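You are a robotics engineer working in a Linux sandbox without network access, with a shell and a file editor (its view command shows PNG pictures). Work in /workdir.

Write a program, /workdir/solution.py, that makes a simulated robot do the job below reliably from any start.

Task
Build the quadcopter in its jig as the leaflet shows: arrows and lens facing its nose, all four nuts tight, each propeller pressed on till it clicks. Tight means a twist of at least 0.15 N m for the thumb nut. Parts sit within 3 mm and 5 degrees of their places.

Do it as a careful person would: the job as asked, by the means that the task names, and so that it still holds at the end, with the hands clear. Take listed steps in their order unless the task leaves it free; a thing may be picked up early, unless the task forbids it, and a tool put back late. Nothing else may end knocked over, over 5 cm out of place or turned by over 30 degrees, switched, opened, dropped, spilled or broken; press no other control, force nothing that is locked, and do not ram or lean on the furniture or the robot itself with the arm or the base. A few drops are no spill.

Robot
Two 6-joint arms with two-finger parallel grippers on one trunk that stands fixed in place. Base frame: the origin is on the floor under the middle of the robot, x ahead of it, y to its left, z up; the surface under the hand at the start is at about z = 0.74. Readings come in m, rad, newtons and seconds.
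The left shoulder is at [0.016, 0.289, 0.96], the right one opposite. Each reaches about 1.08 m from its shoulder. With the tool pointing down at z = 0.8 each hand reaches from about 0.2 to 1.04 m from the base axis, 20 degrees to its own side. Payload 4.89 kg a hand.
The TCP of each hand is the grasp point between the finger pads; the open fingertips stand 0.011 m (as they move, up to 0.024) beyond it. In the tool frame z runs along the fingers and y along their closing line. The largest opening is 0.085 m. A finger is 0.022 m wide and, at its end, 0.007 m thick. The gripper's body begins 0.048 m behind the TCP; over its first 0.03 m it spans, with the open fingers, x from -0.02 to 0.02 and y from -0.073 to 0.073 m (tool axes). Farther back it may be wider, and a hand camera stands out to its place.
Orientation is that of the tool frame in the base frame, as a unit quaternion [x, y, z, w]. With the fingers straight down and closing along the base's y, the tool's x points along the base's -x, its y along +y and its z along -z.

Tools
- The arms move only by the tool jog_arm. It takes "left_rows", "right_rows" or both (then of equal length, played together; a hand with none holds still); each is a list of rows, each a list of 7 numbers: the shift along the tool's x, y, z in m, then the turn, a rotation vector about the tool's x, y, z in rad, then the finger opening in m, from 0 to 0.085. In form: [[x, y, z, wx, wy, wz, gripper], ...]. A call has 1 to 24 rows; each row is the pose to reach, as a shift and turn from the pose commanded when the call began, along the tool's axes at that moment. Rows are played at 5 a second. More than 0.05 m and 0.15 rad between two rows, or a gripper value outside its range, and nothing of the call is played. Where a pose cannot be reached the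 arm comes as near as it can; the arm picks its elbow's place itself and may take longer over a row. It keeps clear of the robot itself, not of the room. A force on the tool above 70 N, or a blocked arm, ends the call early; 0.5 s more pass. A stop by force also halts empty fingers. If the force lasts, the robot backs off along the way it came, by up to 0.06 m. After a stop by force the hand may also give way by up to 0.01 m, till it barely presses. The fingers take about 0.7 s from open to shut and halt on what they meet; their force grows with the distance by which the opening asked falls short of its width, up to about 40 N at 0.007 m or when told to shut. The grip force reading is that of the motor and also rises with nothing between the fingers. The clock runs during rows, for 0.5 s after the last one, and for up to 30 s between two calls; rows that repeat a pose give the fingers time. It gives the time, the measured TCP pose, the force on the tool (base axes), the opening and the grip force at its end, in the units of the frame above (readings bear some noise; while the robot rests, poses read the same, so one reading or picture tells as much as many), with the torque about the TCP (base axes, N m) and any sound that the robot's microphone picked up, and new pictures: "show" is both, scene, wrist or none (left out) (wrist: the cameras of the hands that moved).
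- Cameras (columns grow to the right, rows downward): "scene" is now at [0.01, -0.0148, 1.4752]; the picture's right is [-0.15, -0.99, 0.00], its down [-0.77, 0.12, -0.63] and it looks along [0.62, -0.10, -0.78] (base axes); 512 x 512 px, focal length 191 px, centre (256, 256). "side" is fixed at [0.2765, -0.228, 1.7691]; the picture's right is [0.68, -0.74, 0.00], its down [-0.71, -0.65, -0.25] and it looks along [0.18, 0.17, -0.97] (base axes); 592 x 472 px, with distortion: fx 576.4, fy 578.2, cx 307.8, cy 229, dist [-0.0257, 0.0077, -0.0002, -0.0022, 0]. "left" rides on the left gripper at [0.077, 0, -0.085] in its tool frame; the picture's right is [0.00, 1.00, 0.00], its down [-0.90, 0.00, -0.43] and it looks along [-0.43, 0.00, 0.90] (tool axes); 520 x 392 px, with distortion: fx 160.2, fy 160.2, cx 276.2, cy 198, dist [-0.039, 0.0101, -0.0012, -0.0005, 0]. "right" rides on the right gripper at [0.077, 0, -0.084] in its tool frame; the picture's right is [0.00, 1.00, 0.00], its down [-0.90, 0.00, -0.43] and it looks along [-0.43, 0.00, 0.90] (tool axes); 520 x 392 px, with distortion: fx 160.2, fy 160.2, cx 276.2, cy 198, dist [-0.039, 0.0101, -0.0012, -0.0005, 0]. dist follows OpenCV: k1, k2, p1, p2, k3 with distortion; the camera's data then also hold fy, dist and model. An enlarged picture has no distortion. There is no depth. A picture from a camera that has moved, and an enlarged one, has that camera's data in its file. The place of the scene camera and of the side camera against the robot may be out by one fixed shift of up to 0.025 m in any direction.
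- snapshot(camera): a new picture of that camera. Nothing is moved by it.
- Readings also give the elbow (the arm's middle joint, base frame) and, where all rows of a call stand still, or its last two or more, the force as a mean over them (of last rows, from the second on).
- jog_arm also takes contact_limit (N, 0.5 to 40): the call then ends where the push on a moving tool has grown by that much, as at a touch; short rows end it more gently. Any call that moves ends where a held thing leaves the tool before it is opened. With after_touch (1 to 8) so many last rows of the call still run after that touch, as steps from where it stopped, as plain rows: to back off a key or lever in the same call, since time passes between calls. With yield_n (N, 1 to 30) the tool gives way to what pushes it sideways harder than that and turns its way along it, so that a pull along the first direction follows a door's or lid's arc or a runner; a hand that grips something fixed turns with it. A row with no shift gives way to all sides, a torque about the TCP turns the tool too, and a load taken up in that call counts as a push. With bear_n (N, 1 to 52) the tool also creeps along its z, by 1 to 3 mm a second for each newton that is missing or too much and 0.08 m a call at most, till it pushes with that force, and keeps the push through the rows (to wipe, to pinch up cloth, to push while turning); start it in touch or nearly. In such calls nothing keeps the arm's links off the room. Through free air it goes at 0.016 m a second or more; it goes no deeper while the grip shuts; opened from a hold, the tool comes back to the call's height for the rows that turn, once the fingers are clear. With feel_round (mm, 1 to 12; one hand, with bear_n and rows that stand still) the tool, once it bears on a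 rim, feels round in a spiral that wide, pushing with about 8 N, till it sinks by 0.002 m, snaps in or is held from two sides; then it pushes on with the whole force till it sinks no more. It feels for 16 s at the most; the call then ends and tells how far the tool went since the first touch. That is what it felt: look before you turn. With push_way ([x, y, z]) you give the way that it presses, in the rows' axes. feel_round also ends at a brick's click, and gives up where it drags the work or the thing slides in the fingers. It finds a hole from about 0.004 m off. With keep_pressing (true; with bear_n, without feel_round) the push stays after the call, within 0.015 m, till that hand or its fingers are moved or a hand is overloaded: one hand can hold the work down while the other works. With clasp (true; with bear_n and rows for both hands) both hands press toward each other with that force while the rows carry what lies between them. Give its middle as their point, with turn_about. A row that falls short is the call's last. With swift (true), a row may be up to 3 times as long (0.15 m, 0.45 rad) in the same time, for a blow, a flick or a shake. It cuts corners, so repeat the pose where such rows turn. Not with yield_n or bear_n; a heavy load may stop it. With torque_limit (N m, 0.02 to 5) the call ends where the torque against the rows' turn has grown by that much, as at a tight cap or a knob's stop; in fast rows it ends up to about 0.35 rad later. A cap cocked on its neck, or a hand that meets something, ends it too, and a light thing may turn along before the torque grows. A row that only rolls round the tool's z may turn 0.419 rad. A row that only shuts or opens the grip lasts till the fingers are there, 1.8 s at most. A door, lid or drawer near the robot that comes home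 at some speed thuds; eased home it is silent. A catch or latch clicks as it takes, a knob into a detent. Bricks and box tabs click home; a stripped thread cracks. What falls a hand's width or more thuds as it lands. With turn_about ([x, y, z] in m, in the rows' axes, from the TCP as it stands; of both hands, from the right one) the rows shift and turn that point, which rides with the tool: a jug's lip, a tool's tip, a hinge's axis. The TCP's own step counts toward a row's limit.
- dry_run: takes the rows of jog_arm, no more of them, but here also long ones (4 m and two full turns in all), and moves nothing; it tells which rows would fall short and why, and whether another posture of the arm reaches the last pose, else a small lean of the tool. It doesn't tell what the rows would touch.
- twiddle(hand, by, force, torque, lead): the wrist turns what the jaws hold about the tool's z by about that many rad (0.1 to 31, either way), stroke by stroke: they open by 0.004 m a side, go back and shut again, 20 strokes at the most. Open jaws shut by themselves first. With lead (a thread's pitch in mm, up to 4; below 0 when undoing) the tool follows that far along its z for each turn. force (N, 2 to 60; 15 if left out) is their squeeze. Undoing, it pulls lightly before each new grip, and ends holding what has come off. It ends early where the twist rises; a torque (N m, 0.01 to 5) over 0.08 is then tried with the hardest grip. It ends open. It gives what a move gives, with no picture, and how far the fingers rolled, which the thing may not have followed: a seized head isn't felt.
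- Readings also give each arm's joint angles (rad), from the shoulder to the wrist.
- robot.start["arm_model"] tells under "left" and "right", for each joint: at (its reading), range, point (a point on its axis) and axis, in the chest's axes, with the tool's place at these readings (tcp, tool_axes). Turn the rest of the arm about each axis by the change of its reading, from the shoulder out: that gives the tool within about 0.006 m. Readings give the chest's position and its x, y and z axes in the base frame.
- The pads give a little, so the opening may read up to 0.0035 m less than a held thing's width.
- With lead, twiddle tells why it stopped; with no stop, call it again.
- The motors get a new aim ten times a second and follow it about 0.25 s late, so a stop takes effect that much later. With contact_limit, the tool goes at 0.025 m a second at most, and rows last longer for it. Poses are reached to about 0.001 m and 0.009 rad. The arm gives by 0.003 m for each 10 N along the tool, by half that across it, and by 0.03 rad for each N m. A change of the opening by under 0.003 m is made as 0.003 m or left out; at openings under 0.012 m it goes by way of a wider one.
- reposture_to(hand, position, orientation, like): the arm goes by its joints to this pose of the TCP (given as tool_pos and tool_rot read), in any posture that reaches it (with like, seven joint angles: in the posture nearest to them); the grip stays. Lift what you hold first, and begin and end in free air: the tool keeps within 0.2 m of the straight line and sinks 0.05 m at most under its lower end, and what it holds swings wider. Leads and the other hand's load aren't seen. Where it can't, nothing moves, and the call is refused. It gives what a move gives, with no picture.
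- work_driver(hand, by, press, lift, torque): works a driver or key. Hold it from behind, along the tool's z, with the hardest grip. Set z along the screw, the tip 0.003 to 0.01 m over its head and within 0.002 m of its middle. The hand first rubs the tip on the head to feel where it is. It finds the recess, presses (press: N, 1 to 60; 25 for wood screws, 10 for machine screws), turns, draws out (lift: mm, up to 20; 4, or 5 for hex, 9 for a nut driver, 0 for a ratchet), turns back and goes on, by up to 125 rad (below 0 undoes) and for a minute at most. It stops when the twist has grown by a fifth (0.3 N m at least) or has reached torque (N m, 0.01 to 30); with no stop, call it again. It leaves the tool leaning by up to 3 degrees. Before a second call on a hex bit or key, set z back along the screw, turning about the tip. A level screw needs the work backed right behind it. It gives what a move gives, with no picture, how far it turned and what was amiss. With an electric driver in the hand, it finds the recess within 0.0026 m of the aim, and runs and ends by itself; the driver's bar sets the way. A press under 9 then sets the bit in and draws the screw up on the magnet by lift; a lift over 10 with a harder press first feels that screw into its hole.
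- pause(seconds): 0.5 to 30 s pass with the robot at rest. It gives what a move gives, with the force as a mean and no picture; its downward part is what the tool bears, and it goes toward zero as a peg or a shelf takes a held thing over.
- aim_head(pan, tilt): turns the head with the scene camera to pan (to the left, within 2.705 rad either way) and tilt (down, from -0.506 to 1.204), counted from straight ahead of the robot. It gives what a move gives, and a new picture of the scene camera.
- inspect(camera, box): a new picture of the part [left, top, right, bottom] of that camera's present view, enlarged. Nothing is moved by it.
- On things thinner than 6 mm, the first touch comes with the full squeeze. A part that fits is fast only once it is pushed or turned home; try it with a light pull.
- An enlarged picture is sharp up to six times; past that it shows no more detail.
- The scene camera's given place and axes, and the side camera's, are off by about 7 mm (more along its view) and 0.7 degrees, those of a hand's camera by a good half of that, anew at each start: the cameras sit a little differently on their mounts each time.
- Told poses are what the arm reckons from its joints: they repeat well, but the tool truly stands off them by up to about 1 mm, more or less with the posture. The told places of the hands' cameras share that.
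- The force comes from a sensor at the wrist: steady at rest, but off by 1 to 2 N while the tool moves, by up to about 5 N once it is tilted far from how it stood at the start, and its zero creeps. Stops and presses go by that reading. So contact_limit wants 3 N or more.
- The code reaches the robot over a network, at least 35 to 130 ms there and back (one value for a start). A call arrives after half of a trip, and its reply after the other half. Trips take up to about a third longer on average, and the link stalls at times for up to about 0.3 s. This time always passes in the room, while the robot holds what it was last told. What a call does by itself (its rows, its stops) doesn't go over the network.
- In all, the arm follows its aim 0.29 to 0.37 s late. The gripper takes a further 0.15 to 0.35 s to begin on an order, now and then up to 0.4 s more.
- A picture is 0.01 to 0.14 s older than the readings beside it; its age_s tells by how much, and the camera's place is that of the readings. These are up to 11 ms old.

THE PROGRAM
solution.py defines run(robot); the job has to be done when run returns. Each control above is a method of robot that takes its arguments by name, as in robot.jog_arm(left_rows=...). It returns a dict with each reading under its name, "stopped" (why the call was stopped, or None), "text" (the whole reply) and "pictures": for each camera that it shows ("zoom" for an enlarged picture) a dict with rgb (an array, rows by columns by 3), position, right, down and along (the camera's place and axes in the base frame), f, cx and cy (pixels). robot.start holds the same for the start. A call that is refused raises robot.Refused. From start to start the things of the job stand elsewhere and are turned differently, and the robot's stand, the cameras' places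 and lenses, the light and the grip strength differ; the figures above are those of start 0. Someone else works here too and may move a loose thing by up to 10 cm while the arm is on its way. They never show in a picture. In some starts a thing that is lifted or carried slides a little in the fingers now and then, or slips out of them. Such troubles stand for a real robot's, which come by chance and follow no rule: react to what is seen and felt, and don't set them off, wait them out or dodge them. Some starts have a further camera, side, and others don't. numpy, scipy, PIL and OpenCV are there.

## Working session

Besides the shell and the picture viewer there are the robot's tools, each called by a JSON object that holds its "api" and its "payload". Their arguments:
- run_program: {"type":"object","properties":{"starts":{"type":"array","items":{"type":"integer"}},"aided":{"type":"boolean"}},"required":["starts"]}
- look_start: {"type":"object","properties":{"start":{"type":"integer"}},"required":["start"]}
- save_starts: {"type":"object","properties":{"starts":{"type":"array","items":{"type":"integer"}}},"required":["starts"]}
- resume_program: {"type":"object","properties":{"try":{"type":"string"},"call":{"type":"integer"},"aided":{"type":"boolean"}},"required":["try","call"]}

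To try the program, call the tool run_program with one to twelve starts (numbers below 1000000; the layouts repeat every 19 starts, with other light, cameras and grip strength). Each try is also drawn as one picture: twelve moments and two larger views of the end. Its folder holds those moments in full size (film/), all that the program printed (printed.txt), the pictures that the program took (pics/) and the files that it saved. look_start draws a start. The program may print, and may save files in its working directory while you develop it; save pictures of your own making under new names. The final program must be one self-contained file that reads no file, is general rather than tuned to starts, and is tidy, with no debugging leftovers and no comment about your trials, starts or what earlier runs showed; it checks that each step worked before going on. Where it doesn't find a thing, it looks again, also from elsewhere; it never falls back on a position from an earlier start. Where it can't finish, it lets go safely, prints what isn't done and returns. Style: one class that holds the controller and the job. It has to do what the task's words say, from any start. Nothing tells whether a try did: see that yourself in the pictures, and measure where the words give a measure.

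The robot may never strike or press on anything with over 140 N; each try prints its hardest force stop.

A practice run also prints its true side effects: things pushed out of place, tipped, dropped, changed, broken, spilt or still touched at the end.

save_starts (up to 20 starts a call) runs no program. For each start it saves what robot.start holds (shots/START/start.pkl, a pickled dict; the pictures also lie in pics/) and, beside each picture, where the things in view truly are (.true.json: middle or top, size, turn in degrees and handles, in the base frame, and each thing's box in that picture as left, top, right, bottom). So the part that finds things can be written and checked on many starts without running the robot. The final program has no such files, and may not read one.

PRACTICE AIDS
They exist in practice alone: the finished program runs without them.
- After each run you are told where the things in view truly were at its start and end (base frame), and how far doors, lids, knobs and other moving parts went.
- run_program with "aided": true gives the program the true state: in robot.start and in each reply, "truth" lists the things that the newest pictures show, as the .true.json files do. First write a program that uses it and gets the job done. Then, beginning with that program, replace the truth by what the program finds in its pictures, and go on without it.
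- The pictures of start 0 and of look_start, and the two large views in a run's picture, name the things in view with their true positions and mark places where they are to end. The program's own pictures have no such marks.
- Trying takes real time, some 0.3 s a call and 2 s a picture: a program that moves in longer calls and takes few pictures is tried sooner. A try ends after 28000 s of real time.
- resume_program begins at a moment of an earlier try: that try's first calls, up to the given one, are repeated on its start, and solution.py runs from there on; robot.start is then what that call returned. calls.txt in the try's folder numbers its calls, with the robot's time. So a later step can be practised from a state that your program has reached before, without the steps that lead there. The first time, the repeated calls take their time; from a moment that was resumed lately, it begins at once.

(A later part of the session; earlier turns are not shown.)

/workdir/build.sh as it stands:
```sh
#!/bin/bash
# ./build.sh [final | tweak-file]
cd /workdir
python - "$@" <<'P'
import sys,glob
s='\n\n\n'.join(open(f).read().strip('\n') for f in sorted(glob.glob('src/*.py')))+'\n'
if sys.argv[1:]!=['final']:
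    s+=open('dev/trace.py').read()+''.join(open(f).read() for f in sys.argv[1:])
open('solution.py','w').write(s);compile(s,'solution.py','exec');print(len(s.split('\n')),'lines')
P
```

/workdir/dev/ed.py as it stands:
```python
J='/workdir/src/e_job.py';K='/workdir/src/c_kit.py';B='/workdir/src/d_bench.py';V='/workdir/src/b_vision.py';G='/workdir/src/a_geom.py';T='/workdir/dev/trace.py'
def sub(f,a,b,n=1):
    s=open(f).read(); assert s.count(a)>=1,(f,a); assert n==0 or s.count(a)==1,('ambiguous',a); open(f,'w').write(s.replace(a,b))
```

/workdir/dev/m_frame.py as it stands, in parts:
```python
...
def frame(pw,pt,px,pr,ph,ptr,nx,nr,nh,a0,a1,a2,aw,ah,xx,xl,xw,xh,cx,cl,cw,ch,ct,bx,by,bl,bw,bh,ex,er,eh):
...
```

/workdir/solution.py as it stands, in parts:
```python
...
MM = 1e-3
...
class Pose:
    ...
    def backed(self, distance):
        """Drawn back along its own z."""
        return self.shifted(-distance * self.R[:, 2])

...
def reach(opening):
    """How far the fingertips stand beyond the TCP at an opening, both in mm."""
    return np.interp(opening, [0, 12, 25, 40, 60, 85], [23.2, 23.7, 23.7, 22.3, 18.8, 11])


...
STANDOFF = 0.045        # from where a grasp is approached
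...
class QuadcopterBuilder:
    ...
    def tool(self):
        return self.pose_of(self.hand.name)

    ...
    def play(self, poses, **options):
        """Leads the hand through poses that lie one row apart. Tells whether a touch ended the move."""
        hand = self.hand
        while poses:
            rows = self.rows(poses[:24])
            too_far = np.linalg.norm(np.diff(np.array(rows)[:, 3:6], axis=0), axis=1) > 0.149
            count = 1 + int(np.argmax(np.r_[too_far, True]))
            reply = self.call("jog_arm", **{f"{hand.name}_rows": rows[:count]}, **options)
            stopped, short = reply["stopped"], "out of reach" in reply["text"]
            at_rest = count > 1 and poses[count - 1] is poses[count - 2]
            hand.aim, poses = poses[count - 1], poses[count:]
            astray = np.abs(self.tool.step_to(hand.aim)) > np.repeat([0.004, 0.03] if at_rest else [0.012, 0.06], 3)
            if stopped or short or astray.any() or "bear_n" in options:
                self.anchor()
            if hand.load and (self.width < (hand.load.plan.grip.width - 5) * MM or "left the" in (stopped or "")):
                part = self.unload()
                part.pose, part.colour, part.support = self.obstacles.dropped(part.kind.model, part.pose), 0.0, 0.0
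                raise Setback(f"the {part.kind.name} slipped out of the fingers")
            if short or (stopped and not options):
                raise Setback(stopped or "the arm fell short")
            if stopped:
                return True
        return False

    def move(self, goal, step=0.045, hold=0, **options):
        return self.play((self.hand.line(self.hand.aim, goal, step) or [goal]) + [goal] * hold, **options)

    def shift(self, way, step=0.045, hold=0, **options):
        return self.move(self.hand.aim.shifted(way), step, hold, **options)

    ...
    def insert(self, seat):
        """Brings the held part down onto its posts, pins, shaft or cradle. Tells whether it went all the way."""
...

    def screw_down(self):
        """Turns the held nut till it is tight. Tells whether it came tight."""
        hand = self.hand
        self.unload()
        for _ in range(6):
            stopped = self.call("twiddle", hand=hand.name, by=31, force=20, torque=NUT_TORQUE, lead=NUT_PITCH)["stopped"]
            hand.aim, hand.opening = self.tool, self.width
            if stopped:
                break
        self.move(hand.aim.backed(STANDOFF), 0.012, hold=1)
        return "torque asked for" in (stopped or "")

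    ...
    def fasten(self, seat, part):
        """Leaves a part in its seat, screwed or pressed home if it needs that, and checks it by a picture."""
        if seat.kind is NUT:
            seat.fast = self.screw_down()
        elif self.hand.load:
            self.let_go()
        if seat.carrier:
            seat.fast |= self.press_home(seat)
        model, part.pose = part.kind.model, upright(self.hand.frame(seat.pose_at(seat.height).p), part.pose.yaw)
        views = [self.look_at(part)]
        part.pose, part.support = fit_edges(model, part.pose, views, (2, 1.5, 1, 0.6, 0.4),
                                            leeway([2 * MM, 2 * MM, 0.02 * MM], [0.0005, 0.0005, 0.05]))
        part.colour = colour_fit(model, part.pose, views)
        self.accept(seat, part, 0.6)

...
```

```bash
cd /workdir && python - <<'E'
import sys; sys.path.insert(0,'dev')
from ed import *
sub(J,'''    def screw_down(self):
        """Turns the held nut till it is tight. Tells whether it came tight."""
''','''    def screw_down(self, seat):
        """Turns the held nut, with the fingers kept level with its knob. Tells whether it came tight."""
''')
sub(J,'''            if stopped:
                break
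        self.move(hand.aim.backed(STANDOFF), 0.012, hold=1)
        return "torque asked for"''','''            if stopped:
                break
            too_high = self.tool.p[2] - hand.frame.p[2] - (reach(self.width / MM) + seat.height + 6) * MM
            if too_high > 1.5 * MM:
                self.shift(-Z * too_high, 1.5 * MM, hold=1, contact_limit=5)
        self.move(hand.aim.backed(STANDOFF), 0.012, hold=1)
        return "torque asked for"''')
sub(J,'seat.fast = self.screw_down()','seat.fast = self.screw_down(seat)')
E
cat > dev/lint.py <<'E'
import ast,re,collections,sys
src=open('/workdir/solution.py').read();t=ast.parse(src)
names=collections.Counter(n.id for n in ast.walk(t) if isinstance(n,ast.Name) and isinstance(n.ctx,ast.Load))
attrs=collections.Counter(n.attr for n in ast.walk(t) if isinstance(n,ast.Attribute) and isinstance(n.ctx,ast.Load))
for n in ast.walk(t):
    if isinstance(n,(ast.Import,ast.ImportFrom)):
        for a in n.names:
            if not names[(a.asname or a.name).split('.')[0]]: print('unused import',a.name)
    if isinstance(n,(ast.FunctionDef,ast.ClassDef)) and not names[n.name] and not attrs[n.name] and not n.name.startswith('__'): print('unused def',n.name)
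    if isinstance(n,ast.Attribute) and isinstance(n.ctx,ast.Store) and not attrs[n.attr]: print('unused attr',n.attr)
    if isinstance(n,ast.FunctionDef):
        used={m.id for m in ast.walk(n) if isinstance(m,ast.Name) and isinstance(m.ctx,ast.Load)}
        for m in ast.walk(n):
            if isinstance(m,ast.Name) and isinstance(m.ctx,ast.Store) and m.id not in used and m.id!='_': print('unused local',n.name,m.id)
        for a in n.args.args:
            if a.arg not in used and a.arg!='self': print('unused arg',n.name,a.arg)
for n in t.body:
    if isinstance(n,ast.Assign):
        for m in ast.walk(n):
            if isinstance(m,ast.Name) and isinstance(m.ctx,ast.Store) and not names[m.id]: print('unused global',m.id)
L=src.split('\n');print(len(L),'lines; >120:',sum(len(l)>120 for l in L),'>130:',sum(len(l)>130 for l in L),'max',max(map(len,L)))
E
./build.sh final && python dev/lint.py; grep -n "#" solution.py | grep -v "# ----" | cut -c1-170; head -32 solution.py
```

```text
2088 lines
unused def run
unused local put_aside cost
2088 lines; >120: 37 >130: 4 max 134
108:# From glare to shade each colour follows a trail in the plane (log R/G, log B/G).
119:# How much a pixel's colour speaks for a paint. Unless named, pale grey counts as grey and any other colour as -1.
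608:MOTOR = 91.7    # mm along an arm, from its hole
709:    colours: tuple      # by which it is first spotted
710:    grips: list         # the first serves for fitting it
711:    tips: list          # where the fingertips may stand for fitting, best first (mm)
712:    headings: int       # how many ways round the hand may hold it for fitting
713:    symmetry: int       # how many ways round it may sit; 0 for any
714:    rests: list         # the sides that it may have up, each with the turns left to do from there
715:    guises: list = ()   # moves after which it looks much the same
716:    slack: float = 0.0  # the tilt from which it falls upright when it is let go
798:    height: float       # of the part when it is home
799:    entry: float        # where it meets its post, pin or cradle
800:    rest: float         # where it comes to rest before it is screwed or pressed home
803:    fast: bool = False  # whether its nut has come tight, or its propeller has clicked
804:    pose: Pose = None   # as measured once the part is there, from the frame
850:    colour: float = 1.0     # how well the pictures' colours
851:    support: float = 1.0    # and edges agree with it
852:    lead: float = 1.0       # by how much it beats the best other orientation
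1049:    grasp: Pose         # of the tool, from the part
1050:    pick: Pose          # of the tool
1051:    target: Pose        # of the part
1052:    fits: bool          # whether the part goes to its seat, or to a better place on the mat
1068:    side: int                   # 1 for the left, -1 for the right
1070:    lens: View                  # its camera's whole picture
1071:    eye: Pose                   # of its camera as told, from the tool
1072:    aim: Pose                   # as last commanded
1074:    mount: Pose = field(default_factory=Pose)   # of its camera as measured, from eye
1075:    cast: tuple = (0, 0)        # its camera's colour cast
1076:    frame: Pose = None          # the quadcopter's frame as this arm reckons it
1078:    missteps: list = field(default_factory=list)    # tool poses at which something went wrong
1113:    held: Pose          # of the part, from the tool
1114:    seen: Pose = None   # of the part, from the camera
1259:TABLE_LEVEL = 0.74      # roughly; the hand cameras measure it
1260:CRUISE = 0.125          # height of the TCP over the mat between places
1261:STANDOFF = 0.045        # from where a grasp is approached
1262:HOVER = 50              # mm over the frame at which a held part is measured
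"""Builds the trainer quadcopter in its jig, in the order of the leaflet.

Parts are found by colour and measured by fitting small solid models to the hand
cameras' pictures. Grasps are chosen against a height map of the bench. Lengths
are metres, except in the drawings of the parts, which are in millimetres.
"""
import contextlib
import itertools
from dataclasses import dataclass, field
from functools import cache, cached_property

import cv2
import numpy as np
from scipy.spatial.transform import Rotation

MM = 1e-3
X, Y, Z = np.eye(3)
DOWN = np.diag([-1.0, 1.0, -1.0])


# ---------------------------------------------------------------- poses

def turn(vector):
    return Rotation.from_rotvec(vector).as_matrix()


def rotvec(matrix):
    return Rotation.from_matrix(matrix).as_rotvec()


def unit(vector):
    return vector / np.maximum(np.linalg.norm(vector, axis=-1, keepdims=True), 1e-12)
```

```bash
cd /workdir && awk 'length>120{print FILENAME":"FNR": "$0}' src/*.py
```

```text
src/a_geom.py:135: EVIDENCE = {paint: np.array([{PALE: votes.get(GREY, -1), KNOWN: 0, **votes}.get(colour, -1) for colour in range(KNOWN + 1)],
src/b_vision.py:103:         _, _, stats, middles = cv2.connectedComponentsWithStats(cv2.morphologyEx(mask, cv2.MORPH_CLOSE, disc(MM * scale)))
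src/c_kit.py:177: SLEEVE = Kind("sleeve", sleeve_model(), (RED,), [Grip(Y, 13, (0, 0, 1), (0, 0, 24)), Grip(Z, 25, (-4, -4, 12.5), (4, 4, 12.5))],
src/c_kit.py:181: NUT = Kind("thumb nut", nut_model(), (YELLOW, WHITE), [Grip(Y, 19.4, (0, 0, 4.5), (0, 0, 13.5)), Grip(Z, 14, (-4, -4, 7), (4, 4, 7))],
src/c_kit.py:266:         return np.linalg.norm(self.middle - other.middle) < max(0.011, 0.35 * self.kind.model.radius * (self.kind is other.kind))
src/c_kit.py:282:             for start, twist, bonus in [(pose, 0.08, 0), (level, [0.002, 0.002, 0.05], 0.15 if stereo or turns_left else 0.27)]:
src/d_bench.py:75:         _, labels, stats, _ = cv2.connectedComponentsWithStats(cv2.morphologyEx(pale.astype(np.uint8), cv2.MORPH_OPEN, disc(3)))
src/d_bench.py:78:         self.leaflet = np.where(depth > 0, self.table_level + np.minimum(0.01 + 2 * MM * depth, 0.27), 0).astype(np.float32)
src/d_bench.py:83:         for corners in sorted((pose(s.corners) for model, pose in things for s in model.solids), key=lambda c: c[:, 2].max()):
src/d_bench.py:215:     """The side nearest to up that a held part can have on top if the tool leans by limit at most, and by how much it misses."""
src/d_bench.py:255:                                  6 * (1 - np.minimum(cover, 0.9)) + 1.2 * drop + np.hypot(100 * across, 20 * deep), np.inf)
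src/d_bench.py:260:                         grasp = spun @ Pose(middle + tips.reshape(-1, 3)[k], R) @ upright(-Z * reach(grip.width) * MM, yaw)
src/d_bench.py:271:         """For each of these tool poses: nearness to things, a hidden view of the fingers, awkwardness and earlier trouble."""
src/d_bench.py:298:                     costs = self.cost(places, opening) + [0.1 * abs(self.heading(p) - self.heading(pick)) for p in places]
src/d_bench.py:300:                         plans.append(Plan(pick_cost + tightness + 1.5 * rank + min(costs.min(), 3), grip, opening, grasp,
src/d_bench.py:310:         for yaw, pitch, offset, rise in itertools.product(around(24), (0, -0.4, 0.4), np.arange(-12, 13, 3) * MM, (2, 6)):
src/d_bench.py:324:         costs += np.repeat([cost for _, cost in sites], 16) + [0.2 * abs(self.heading(tool) - heading) for tool in tools]
src/d_bench.py:326:             ahead = [Pose(t(kind.model.centre), DOWN).turned(Z * np.arctan2(-t.R[1, 2], -t.R[0, 2]), t(kind.model.centre))
src/d_bench.py:338:                 picks += [(cost + extra + tightness, opening, *rest) for (cost, *rest), extra in zip(own, costs) if extra < 100]
src/d_bench.py:344:             if any(up @ other > 0.97 and np.linalg.norm(pick.step_to(like)[3:]) < 0.25 + 0.35 * found - 0.2 * (not found)
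src/e_job.py:22:     inner, outer = (cv2.blur(blue, tuple(np.round((MAT_SIZE[::-1] + rim) / cell).astype(int).tolist())) for rim in (0, 0.08))
src/e_job.py:50:         return Pose(self.readings[f"{name}_tool_pos"], Rotation.from_quat(self.readings[f"{name}_tool_rot"]).as_matrix())
src/e_job.py:137:             routes.append((nearness + 0.3 * len(routes), self.hand.line(start, first) + across + self.hand.line(last, goal)))
src/e_job.py:211:         options = [(self.hand.viewpoint(point, distance + rise, max(lean, least), heading + yaw), abs(wrap(yaw)) + 20 * rise + least)
src/e_job.py:226:             found = [locate(FRAME, [view], place, 0, [level]) for place, area in view.blobs(FRAME.colours, level + MAT_BELOW_FRAME)
src/e_job.py:297:         self.loose = [part for part in self.loose if part is keep or not view.shows(part.middle, part.kind.model.radius / 2)
src/e_job.py:326:             if (kinds and view.shows(place, 0.012) and np.all(np.abs(place - self.hand.frame.p)[:2] < MAT_SIZE / 2 + 0.18)
src/e_job.py:404:                 self.stand_to_see(part.middle, 0.19, 0.55, side + (part.pose.yaw + np.pi if kind is CAMERA else heading + 1))
src/e_job.py:454:             twists = [(0, 0), (-0.1, 0), (0.1, 0)] + [(0, spin) for spin in (-0.2, -0.1, 0.1, 0.2)] * (kind in PROPELLERS)
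src/e_job.py:463:             stiffness = leeway(room, [0.002, 0.1 if pitch else play, 0.04 if spin else 0.02], axes, pivot + drop * down - start.p)
src/e_job.py:494:         """Sets the held part down on a free place, the way up that it was or was to be, or as near to that as it can."""
src/e_job.py:497:         ups = [eased(pose.R[2], grasp.R[:, 2], limit)[0] for pose, limit in ((load.plan.target, 0.96), (part.pose, 0.85))]
src/e_job.py:498:         options = [planner.set_down(part.kind, grasp, load.plan.opening, up, drop, some, self.hand.heading(self.hand.aim))
src/e_job.py:573:             stopped = self.call("twiddle", hand=hand.name, by=31, force=20, torque=NUT_TORQUE, lead=NUT_PITCH)["stopped"]
src/e_job.py:644:         frame = best_fit(stack, [home.shifted([x, y, 0]) for x, y in itertools.product((0, -0.004, 0.004, -0.008, 0.008), repeat=2)],
src/e_job.py:650:             arm.pose = home.inv() @ best_fit(joined([(ARM.model, Pose())] + hubs), starts, [(stack, frame)], 0.4 * MM, 0.04)
src/e_job.py:705:                  if any(z > frame.p[2] + (seat.height - 20) * MM and cv2.pointPolygonTest(outline, (x, y), True) > -0.012
```

```bash
cd /workdir && sed -n 60,351p src/d_bench.py; sed -n 133,138p src/a_geom.py; sed -n 100,106p src/b_vision.py
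```

```text
    def record(self, view):
        """Notes what a picture from above shows, except where the hand hides the bench."""
        span = self.cells(view.on_level(np.array([(0, 0), (0, 1), (1, 0), (1, 1)]) * view.size, self.table_level))
        window = tuple(slice(a, b + 1) for a, b in zip(span.min(0), span.max(0)))
        ground = np.stack(np.mgrid[window], -1) * MM + self.origin
        pixels = view.pixels(np.dstack([ground, self.ground[window]]))
        u, v = np.moveaxis(np.clip(np.round(pixels), 0, view.size - 1).astype(int), -1, 0)
        fresh = view.inside(pixels) & ~view.behind_hand[v, u]
        self.colours[window][fresh] = view.colours[v, u][fresh]
        self.seen[window] |= fresh

    def outline_leaflet(self):
        """Large pale things behind the mat are taken as walls that lean back from their foot."""
        pale = np.isin(self.colours, (GREY, PALE, WHITE)) & ~np.maximum.accumulate(self.mat[::-1].any(1))[::-1, None]
        _, labels, stats, _ = cv2.connectedComponentsWithStats(cv2.morphologyEx(pale.astype(np.uint8), cv2.MORPH_OPEN, disc(3)))
        large = np.flatnonzero(stats[1:, cv2.CC_STAT_AREA] > 600) + 1
        depth = np.cumsum(np.maximum.accumulate(np.isin(labels, large), 0), 0)
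        self.leaflet = np.where(depth > 0, self.table_level + np.minimum(0.01 + 2 * MM * depth, 0.27), 0).astype(np.float32)

    def draw(self, things):
        """The heights of known things, given as (model, pose)."""
        tops = np.zeros(self.SHAPE, np.float32)
        for corners in sorted((pose(s.corners) for model, pose in things for s in model.solids), key=lambda c: c[:, 2].max()):
            cv2.fillConvexPoly(tops, cv2.convexHull(self.cells(corners)[:, ::-1].copy()), float(corners[:, 2].max()))
        return tops


class Obstacles:
    """The bench with given things on it, as heights that the hand has to stay above."""

    MARGINS, COSTS = (1, 2, 5, 12), np.array([100, 5, 1.5, 0.4, 8])

    def __init__(self, bench, things):
        self.bench, ground = bench, bench.ground
        solid = np.maximum.reduce([ground, bench.leaflet, bench.draw(things)])
        strange = cv2.morphologyEx((~np.isin(bench.colours, (MAT, WOOD, KNOWN))).astype(np.uint8), cv2.MORPH_OPEN,
                                   np.ones((4, 4), np.uint8))
        guessed = np.where(bench.seen, strange * (ground + np.where(bench.mat, 0.018, 0.04)), ground + 0.08)
        self.maps = np.stack([cv2.dilate(solid, disc(margin)) for margin in self.MARGINS]
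                             + [cv2.dilate(guessed.astype(np.float32), disc(2))], -1)
        self.maps[..., 2:4] += np.where(self.maps[..., 2:4] > bench.mat_level + 0.02, np.float32([0.002, 0.008]), 0)

    def cost(self, poses, points):
        """For each pose of a body of points, how near it comes to things: 100 or more is a collision."""
        costs = []
        for first in range(0, len(poses), 300):
            R = np.array([pose.R for pose in poses[first:first + 300]], np.float32)
            p = np.array([pose.p for pose in poses[first:first + 300]], np.float32)
            world = points @ R.transpose(0, 2, 1) + p[:, None]
            cells = self.bench.cells(world)
            touch = self.maps[cells[..., 0], cells[..., 1]] > world[..., 2:] - 0.4 * MM
            costs.append(touch.any(1) @ self.COSTS)
        return np.concatenate(costs) if costs else np.zeros(0)

    def dropped(self, model, pose):
        """Where a thing first meets something if it falls straight down."""
        points = pose(model.points)
        cells = self.bench.cells(points)
        return pose.shifted(Z * np.max(self.maps[cells[:, 0], cells[:, 1], 0] - points[:, 2]))

    def free_sites(self, radius, near, reserved):
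        """Roomy places for a part of that radius with their costs, best first, none on the reserved things."""
        bench = self.bench
        free = (self.maps[..., [0, 4]].max(-1) < bench.ground + 0.002) & (bench.draw(reserved) == 0)
        room = cv2.distanceTransform(free.astype(np.uint8), cv2.DIST_L2, 5)[::4, ::4] * MM - min(radius, 0.03)
        places = np.dstack([np.stack(np.mgrid[:bench.SHAPE[0]:4, :bench.SHAPE[1]:4], -1) * MM + bench.origin,
                            bench.ground[::4, ::4]])
        off_mat = cv2.distanceTransform((~bench.mat).astype(np.uint8), cv2.DIST_L2, 5)[::4, ::4] * MM
        merit = np.minimum(room, 0.032) - 0.04 * np.linalg.norm(places - near, axis=-1) - 0.2 * off_mat
        merit[(room < 0.004) | (off_mat > 0.12) | (np.linalg.norm(places - near, axis=-1) < 0.03)] = -np.inf
        sites = []
        while len(sites) < 12 and np.isfinite(merit.max()):
            best = np.unravel_index(np.argmax(merit), merit.shape)
            sites.append((places[best], 150 * (0.032 - merit[best])))
            merit[np.linalg.norm(places - places[best], axis=-1) < 0.04] = -np.inf
        return sites


# ---------------------------------------------------------------- grasps

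@dataclass
class Plan:
    cost: float
    grip: Grip
    opening: float
    grasp: Pose         # of the tool, from the part
    pick: Pose          # of the tool
    target: Pose        # of the part
    fits: bool          # whether the part goes to its seat, or to a better place on the mat

    def __lt__(self, other):
        return self.cost < other.cost


def split_turn(R):
    """A tool's orientation as its heading about the vertical and its tilt away from straight down."""
    tilt = swing(-Z, R[:, 2])
    return Pose(R=turn(-tilt) @ R @ DOWN).yaw, tilt


@dataclass(eq=False)
class Hand:
    """What is known of one arm and its camera."""
    name: str
    side: int                   # 1 for the left, -1 for the right
    shoulder: np.ndarray
    lens: View                  # its camera's whole picture
    eye: Pose                   # of its camera as told, from the tool
    aim: Pose                   # as last commanded
    opening: float
    mount: Pose = field(default_factory=Pose)   # of its camera as measured, from eye
    cast: tuple = (0, 0)        # its camera's colour cast
    frame: Pose = None          # the quadcopter's frame as this arm reckons it
    load: "Load" = None
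    missteps: list = field(default_factory=list)    # tool poses at which something went wrong

    def bearing(self, point):
        """The hand's heading at that point when its last joint is in the middle of its range."""
        dx, dy = point[:2] - self.shoulder[:2]
        return np.arctan2(dy, dx) + self.side * np.arcsin(min(1, 0.134 / np.hypot(dx, dy)))

    def heading(self, tool):
        """The tool's heading, counted so that the last joint need not pass its end between two of them."""
        return self.bearing(tool.p) + wrap(split_turn(tool.R)[0] - self.bearing(tool.p))

    def cramp(self, tool):
        """By how much the wrist comes too near to the shoulder or the trunk for the arm to fold."""
        wrist = tool.backed(0.243).p
        least = np.interp(wrist[2], [1.01, 1.12], [0.29, 0.23])
        return max(0, least - np.linalg.norm(wrist[:2] - self.shoulder[:2])) + 0.15 * max(0, 0.24 - wrist[0])

    def line(self, start, goal, step=0.045):
        """Poses one row apart that lead from start to goal."""
        heading, tilt = self.heading(start), split_turn(start.R)[1]
        shift, roll, lean = goal.p - start.p, self.heading(goal) - heading, split_turn(goal.R)[1] - tilt
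        count = int(np.ceil(max(np.linalg.norm(shift) / step, (abs(roll) + np.linalg.norm(lean)) / 0.13) - 1e-6))
        return [Pose(start.p + share * shift, turn(tilt + share * lean) @ turn(Z * (heading + share * roll)) @ DOWN)
                for share in np.arange(1, count + 1) / max(count, 1)]

    def viewpoint(self, point, distance, lean, heading):
        """The tool's pose from which the camera sees the point from that far, and that far off the vertical."""
        camera = upright(point, heading)(distance * np.array([-np.sin(lean), 0, np.cos(lean)]))
        return pointing_down(camera, heading) @ Pose(-self.eye.p)


@dataclass
class Load:
    part: Part
    plan: Plan
    held: Pose          # of the part, from the tool
    seen: Pose = None   # of the part, from the camera


def eased(up, along, limit):
    """The side nearest to up that a held part can have on top if the tool leans by limit at most, and by how much it misses."""
    askew = max(0, angle_between(along, -up) - limit)
    return turn(unit(swing(up, -along)) * askew) @ up, askew


def turning_grasps(part):
    """Tilted grasps of a part as it lies, each with a cost and a side that it can then be set down to have up."""
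    kind, spins = part.kind, [0.0]
    if not kind.symmetry:
        up = part.pose.R[2]
        spins = around(12)[:6] if abs(up[2]) > 0.99 else np.arctan2(up[1], up[0]) + np.array([0, -0.25, 0.25])
    across, deep = np.meshgrid(np.arange(-12, 12.5) * MM, np.arange(-4, 18, 0.5) * MM, indexing="ij")
    for spin, grip in itertools.product(spins, kind.grips):
        spun, middle = upright(yaw=spin), grip.patch.mean(0)
        sky = (part.pose @ spun).R[2]
        if abs(sky @ grip.axis) > 0.75:
            continue
        corners, points = kind.model.corners - middle, kind.model.scatter(600)[0] - middle
        beyond = np.abs(points @ grip.axis) / MM - grip.width / 2
        fingers = hand_model(round(grip.width + 9)).corners - Z * reach(grip.width) * MM
        down = unit(-sky + (sky @ grip.axis) * grip.axis)
        for along in (turn(grip.axis * pitch) @ down for pitch in np.radians(np.arange(-55, 56, 5))):
            R = np.stack([np.cross(grip.axis, along), grip.axis, along], 1)
            tips = across[..., None] * R[:, 0] + deep[..., None] * along
            x, _, z = ((grip.patch - middle) @ R).T
            cover = np.mean((np.abs(x - across[..., None]) < 9.5 * MM) & (z < deep[..., None] - 0.5 * MM), -1)
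            x, _, z = (points @ R).T
            in_the_way = z + np.where((beyond > 0.5) & (beyond < 19), -MM, 0.055)
            deepest = np.where(np.abs(x - across[:, :1]) < np.where(beyond > 0.5, 0.013, 0.024), in_the_way, 1).min(1)

            def room(up, tips=tips, fingers=fingers @ R.T, corners=corners):
                return (tips @ up + (fingers @ up).min() - (corners @ up).min()) / MM

            usable = (cover > min(0.3, 0.6 * cover.max())) & (deep < deepest[:, None]) & (room(sky) > 0.9)
            for (rest, turns_left), limit in itertools.product(kind.rests, np.radians([55, 50, 40])):
                up, askew = eased(rest, along, limit)
                if askew > (not turns_left or kind is ARM) * kind.slack + 1e-6 or (askew < 1e-6 and limit < 0.9):
                    continue
                drop = np.maximum(0, 1.2 - room(up))
                costs = np.where(usable & (drop < 4 + 10 * kind.slack),
                                 6 * (1 - np.minimum(cover, 0.9)) + 1.2 * drop + np.hypot(100 * across, 20 * deep), np.inf)
                shallow = [costs, costs - np.minimum(room(sky), 5), np.where(room(sky) > 15.5, costs, np.inf)]
                for k in {np.argmin(some) for some in shallow if np.isfinite(some.min())}:
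                    cost = costs.flat[k] + 20 * turns_left + 12 * askew + 2 * angle_between(along, -up) ** 2
                    for yaw in around(2):
                        grasp = spun @ Pose(middle + tips.reshape(-1, 3)[k], R) @ upright(-Z * reach(grip.width) * MM, yaw)
                        yield cost, grip, grasp, spun.R @ up, drop.flat[k] * MM


class Planner:
    """Chooses where one hand takes a part and where it puts it."""

    def __init__(self, obstacles, hand):
        self.obstacles, self.hand, self.heading = obstacles, hand, hand.heading

    def cost(self, tools, opening):
        """For each of these tool poses: nearness to things, a hidden view of the fingers, awkwardness and earlier trouble."""
        costs = self.obstacles.cost(tools, hull(opening)) + 8 * (self.obstacles.cost(tools, SIGHT) >= 100)
        for k in np.flatnonzero(costs < 100):
            tool = tools[k]
            costs[k] += 3 * sum(np.linalg.norm(tool.p - other.p) < 0.012 and np.sum(tool.R * other.R) > 2.9
                                for other in self.hand.missteps)
            roll, tilt = abs(self.heading(tool) - self.hand.bearing(tool.p)), angle_between(tool.R[:, 2], -Z)
            costs[k] += 0.15 * roll ** 2 + 2 * tilt ** 2 + 400 * self.hand.cramp(tool)
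            costs[k] += 100 * (roll > 2.95 - 0.3 * tilt or tilt > MAX_TILT)
        return costs

    def openings(self, grip):
        return [((grip.width + 9) * MM, 0.0), ((grip.width + 5) * MM, 2.0)]

    def to_seat(self, part, target):
        """Ways to take the part straight to its seat."""
        kind, plans = part.kind, []
        grip = kind.grips[0]
        for rank, tip in enumerate(kind.tips):
            grasps = [pointing_down((np.array(tip) + Z * reach(grip.width)) * MM, yaw) for yaw in around(kind.headings)]
            targets = [target @ upright(yaw=yaw) for yaw in around(kind.symmetry or kind.headings)]
            picks = [part.pose @ grasp for grasp in grasps]
            for opening, tightness in self.openings(grip):
                for grasp, pick, pick_cost in zip(grasps, picks, self.cost(picks, opening)):
                    if pick_cost >= 100:
                        continue
                    places = [target @ grasp for target in targets]
                    costs = self.cost(places, opening) + [0.1 * abs(self.heading(p) - self.heading(pick)) for p in places]
                    if costs.min() < 100:
                        plans.append(Plan(pick_cost + tightness + 1.5 * rank + min(costs.min(), 3), grip, opening, grasp,
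                                          pick, targets[np.argmin(costs)], True))
        return plans

    def pinches(self, part):
        """Tool poses and openings that straddle a small part anyhow: shutting the fingers turns it square to them."""
        if part.kind.model.radius > 0.025:
            return []
        corners, opening = part.pose(part.kind.model.corners), 2 * part.kind.model.radius + 0.003
        tools, penalties = [], []
        for yaw, pitch, offset, rise in itertools.product(around(24), (0, -0.4, 0.4), np.arange(-12, 13, 3) * MM, (2, 6)):
            tips = np.r_[part.middle[:2], corners[:, 2].min() + (rise + 11 * abs(pitch)) * MM]
            tools.append(pointing_down(tips, yaw) @ Pose(X * offset, turn(Y * pitch)) @ Pose(-Z * reach(20) * MM))
            penalties.append(600 * abs(offset) + 0.5 * rise + 4 * abs(pitch))
        costs = self.cost(tools, opening)
        return [(tools[k], opening) for k in np.argsort(costs + penalties)[:12] if costs[k] < 100]

    def set_down(self, kind, grasp, opening, up, drop, sites, heading):
        """The cost and the part's pose for the best way to let it go with that side up, so far over a site."""
        resting = Pose(R=turn(swing(up, Z)))
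        resting.p = -np.r_[resting(kind.model.centre)[:2], resting(kind.model.corners)[:, 2].min() - drop]
        targets = [upright(site, yaw) @ resting for site, _ in sites for yaw in around(16)]
        tools = [target @ grasp for target in targets]
        costs = self.cost(tools, opening) + self.obstacles.cost([t.shifted(Z * MM) for t in targets], kind.model.points)
        costs += np.repeat([cost for _, cost in sites], 16) + [0.2 * abs(self.heading(tool) - heading) for tool in tools]
        if abs(up[2]) < 0.1:
            ahead = [Pose(t(kind.model.centre), DOWN).turned(Z * np.arctan2(-t.R[1, 2], -t.R[0, 2]), t(kind.model.centre))
                     @ Pose(R=turn(-Y * 0.85)) @ Pose(-Z * 0.028) for t in targets]
            costs += 2 * np.minimum(self.cost(ahead, opening), 15)
        return (costs.min(), targets[np.argmin(costs)]) if targets else (np.inf, None)

    def to_bench(self, part, sites):
        """Ways to move the part to a free place, as near to upright as one move gets it. A few of each sort."""
        options, picks = list(turning_grasps(part)), []
        for grip in part.kind.grips:
            own = [option for option in options if option[1] is grip]
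            for opening, tightness in self.openings(grip):
                costs = self.cost([part.pose @ option[2] for option in own], opening)
                picks += [(cost + extra + tightness, opening, *rest) for (cost, *rest), extra in zip(own, costs) if extra < 100]
        plans, tried = [], []
        for cost, opening, grip, grasp, up, drop in sorted(picks, key=lambda pick: pick[0]):
            pick = part.pose @ grasp
            if len(plans) >= 10 or len(tried) >= 40:
                break
            if any(up @ other > 0.97 and np.linalg.norm(pick.step_to(like)[3:]) < 0.25 + 0.35 * found - 0.2 * (not found)
                   for other, like, found in tried):
                continue
            extra, target = self.set_down(part.kind, grasp, opening, up, drop, sites, self.heading(pick))
            tried.append((up, pick, extra < 100))
            if extra < 100:
                plans.append(Plan(cost + min(extra, 12) + 10, grip, opening, grasp, pick, target, False))
        return plans
          "hole": {BLACK: 1.5, GREY: 0.5, MAT: 0.5, WOOD: 0.5, RED: 0.5, ORANGE: 0, YELLOW: 0, GREEN: 0, BLUE: 0},
          "leg": {BLUE: 0.5, BLACK: 0.3, GREY: 0, MAT: -0.2}}
EVIDENCE = {paint: np.array([{PALE: votes.get(GREY, -1), KNOWN: 0, **votes}.get(colour, -1) for colour in range(KNOWN + 1)],
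                            np.float32) for paint, votes in PAINTS.items()}
EVIDENCE_TABLE = np.array(list(EVIDENCE.values()))

        """Middle and area of each patch of these colours, taken to lie at that height."""
        scale = self.scale(self.on_level(self.size / 2, height))
        mask = cv2.morphologyEx(np.isin(self.colours, colours).astype(np.uint8), cv2.MORPH_OPEN, disc(MM * scale))
        _, _, stats, middles = cv2.connectedComponentsWithStats(cv2.morphologyEx(mask, cv2.MORPH_CLOSE, disc(MM * scale)))
        places = self.on_level(middles[1:], height)
        return [(p, area / self.scale(p) ** 2) for p, area in zip(places, stats[1:, cv2.CC_STAT_AREA])]
```

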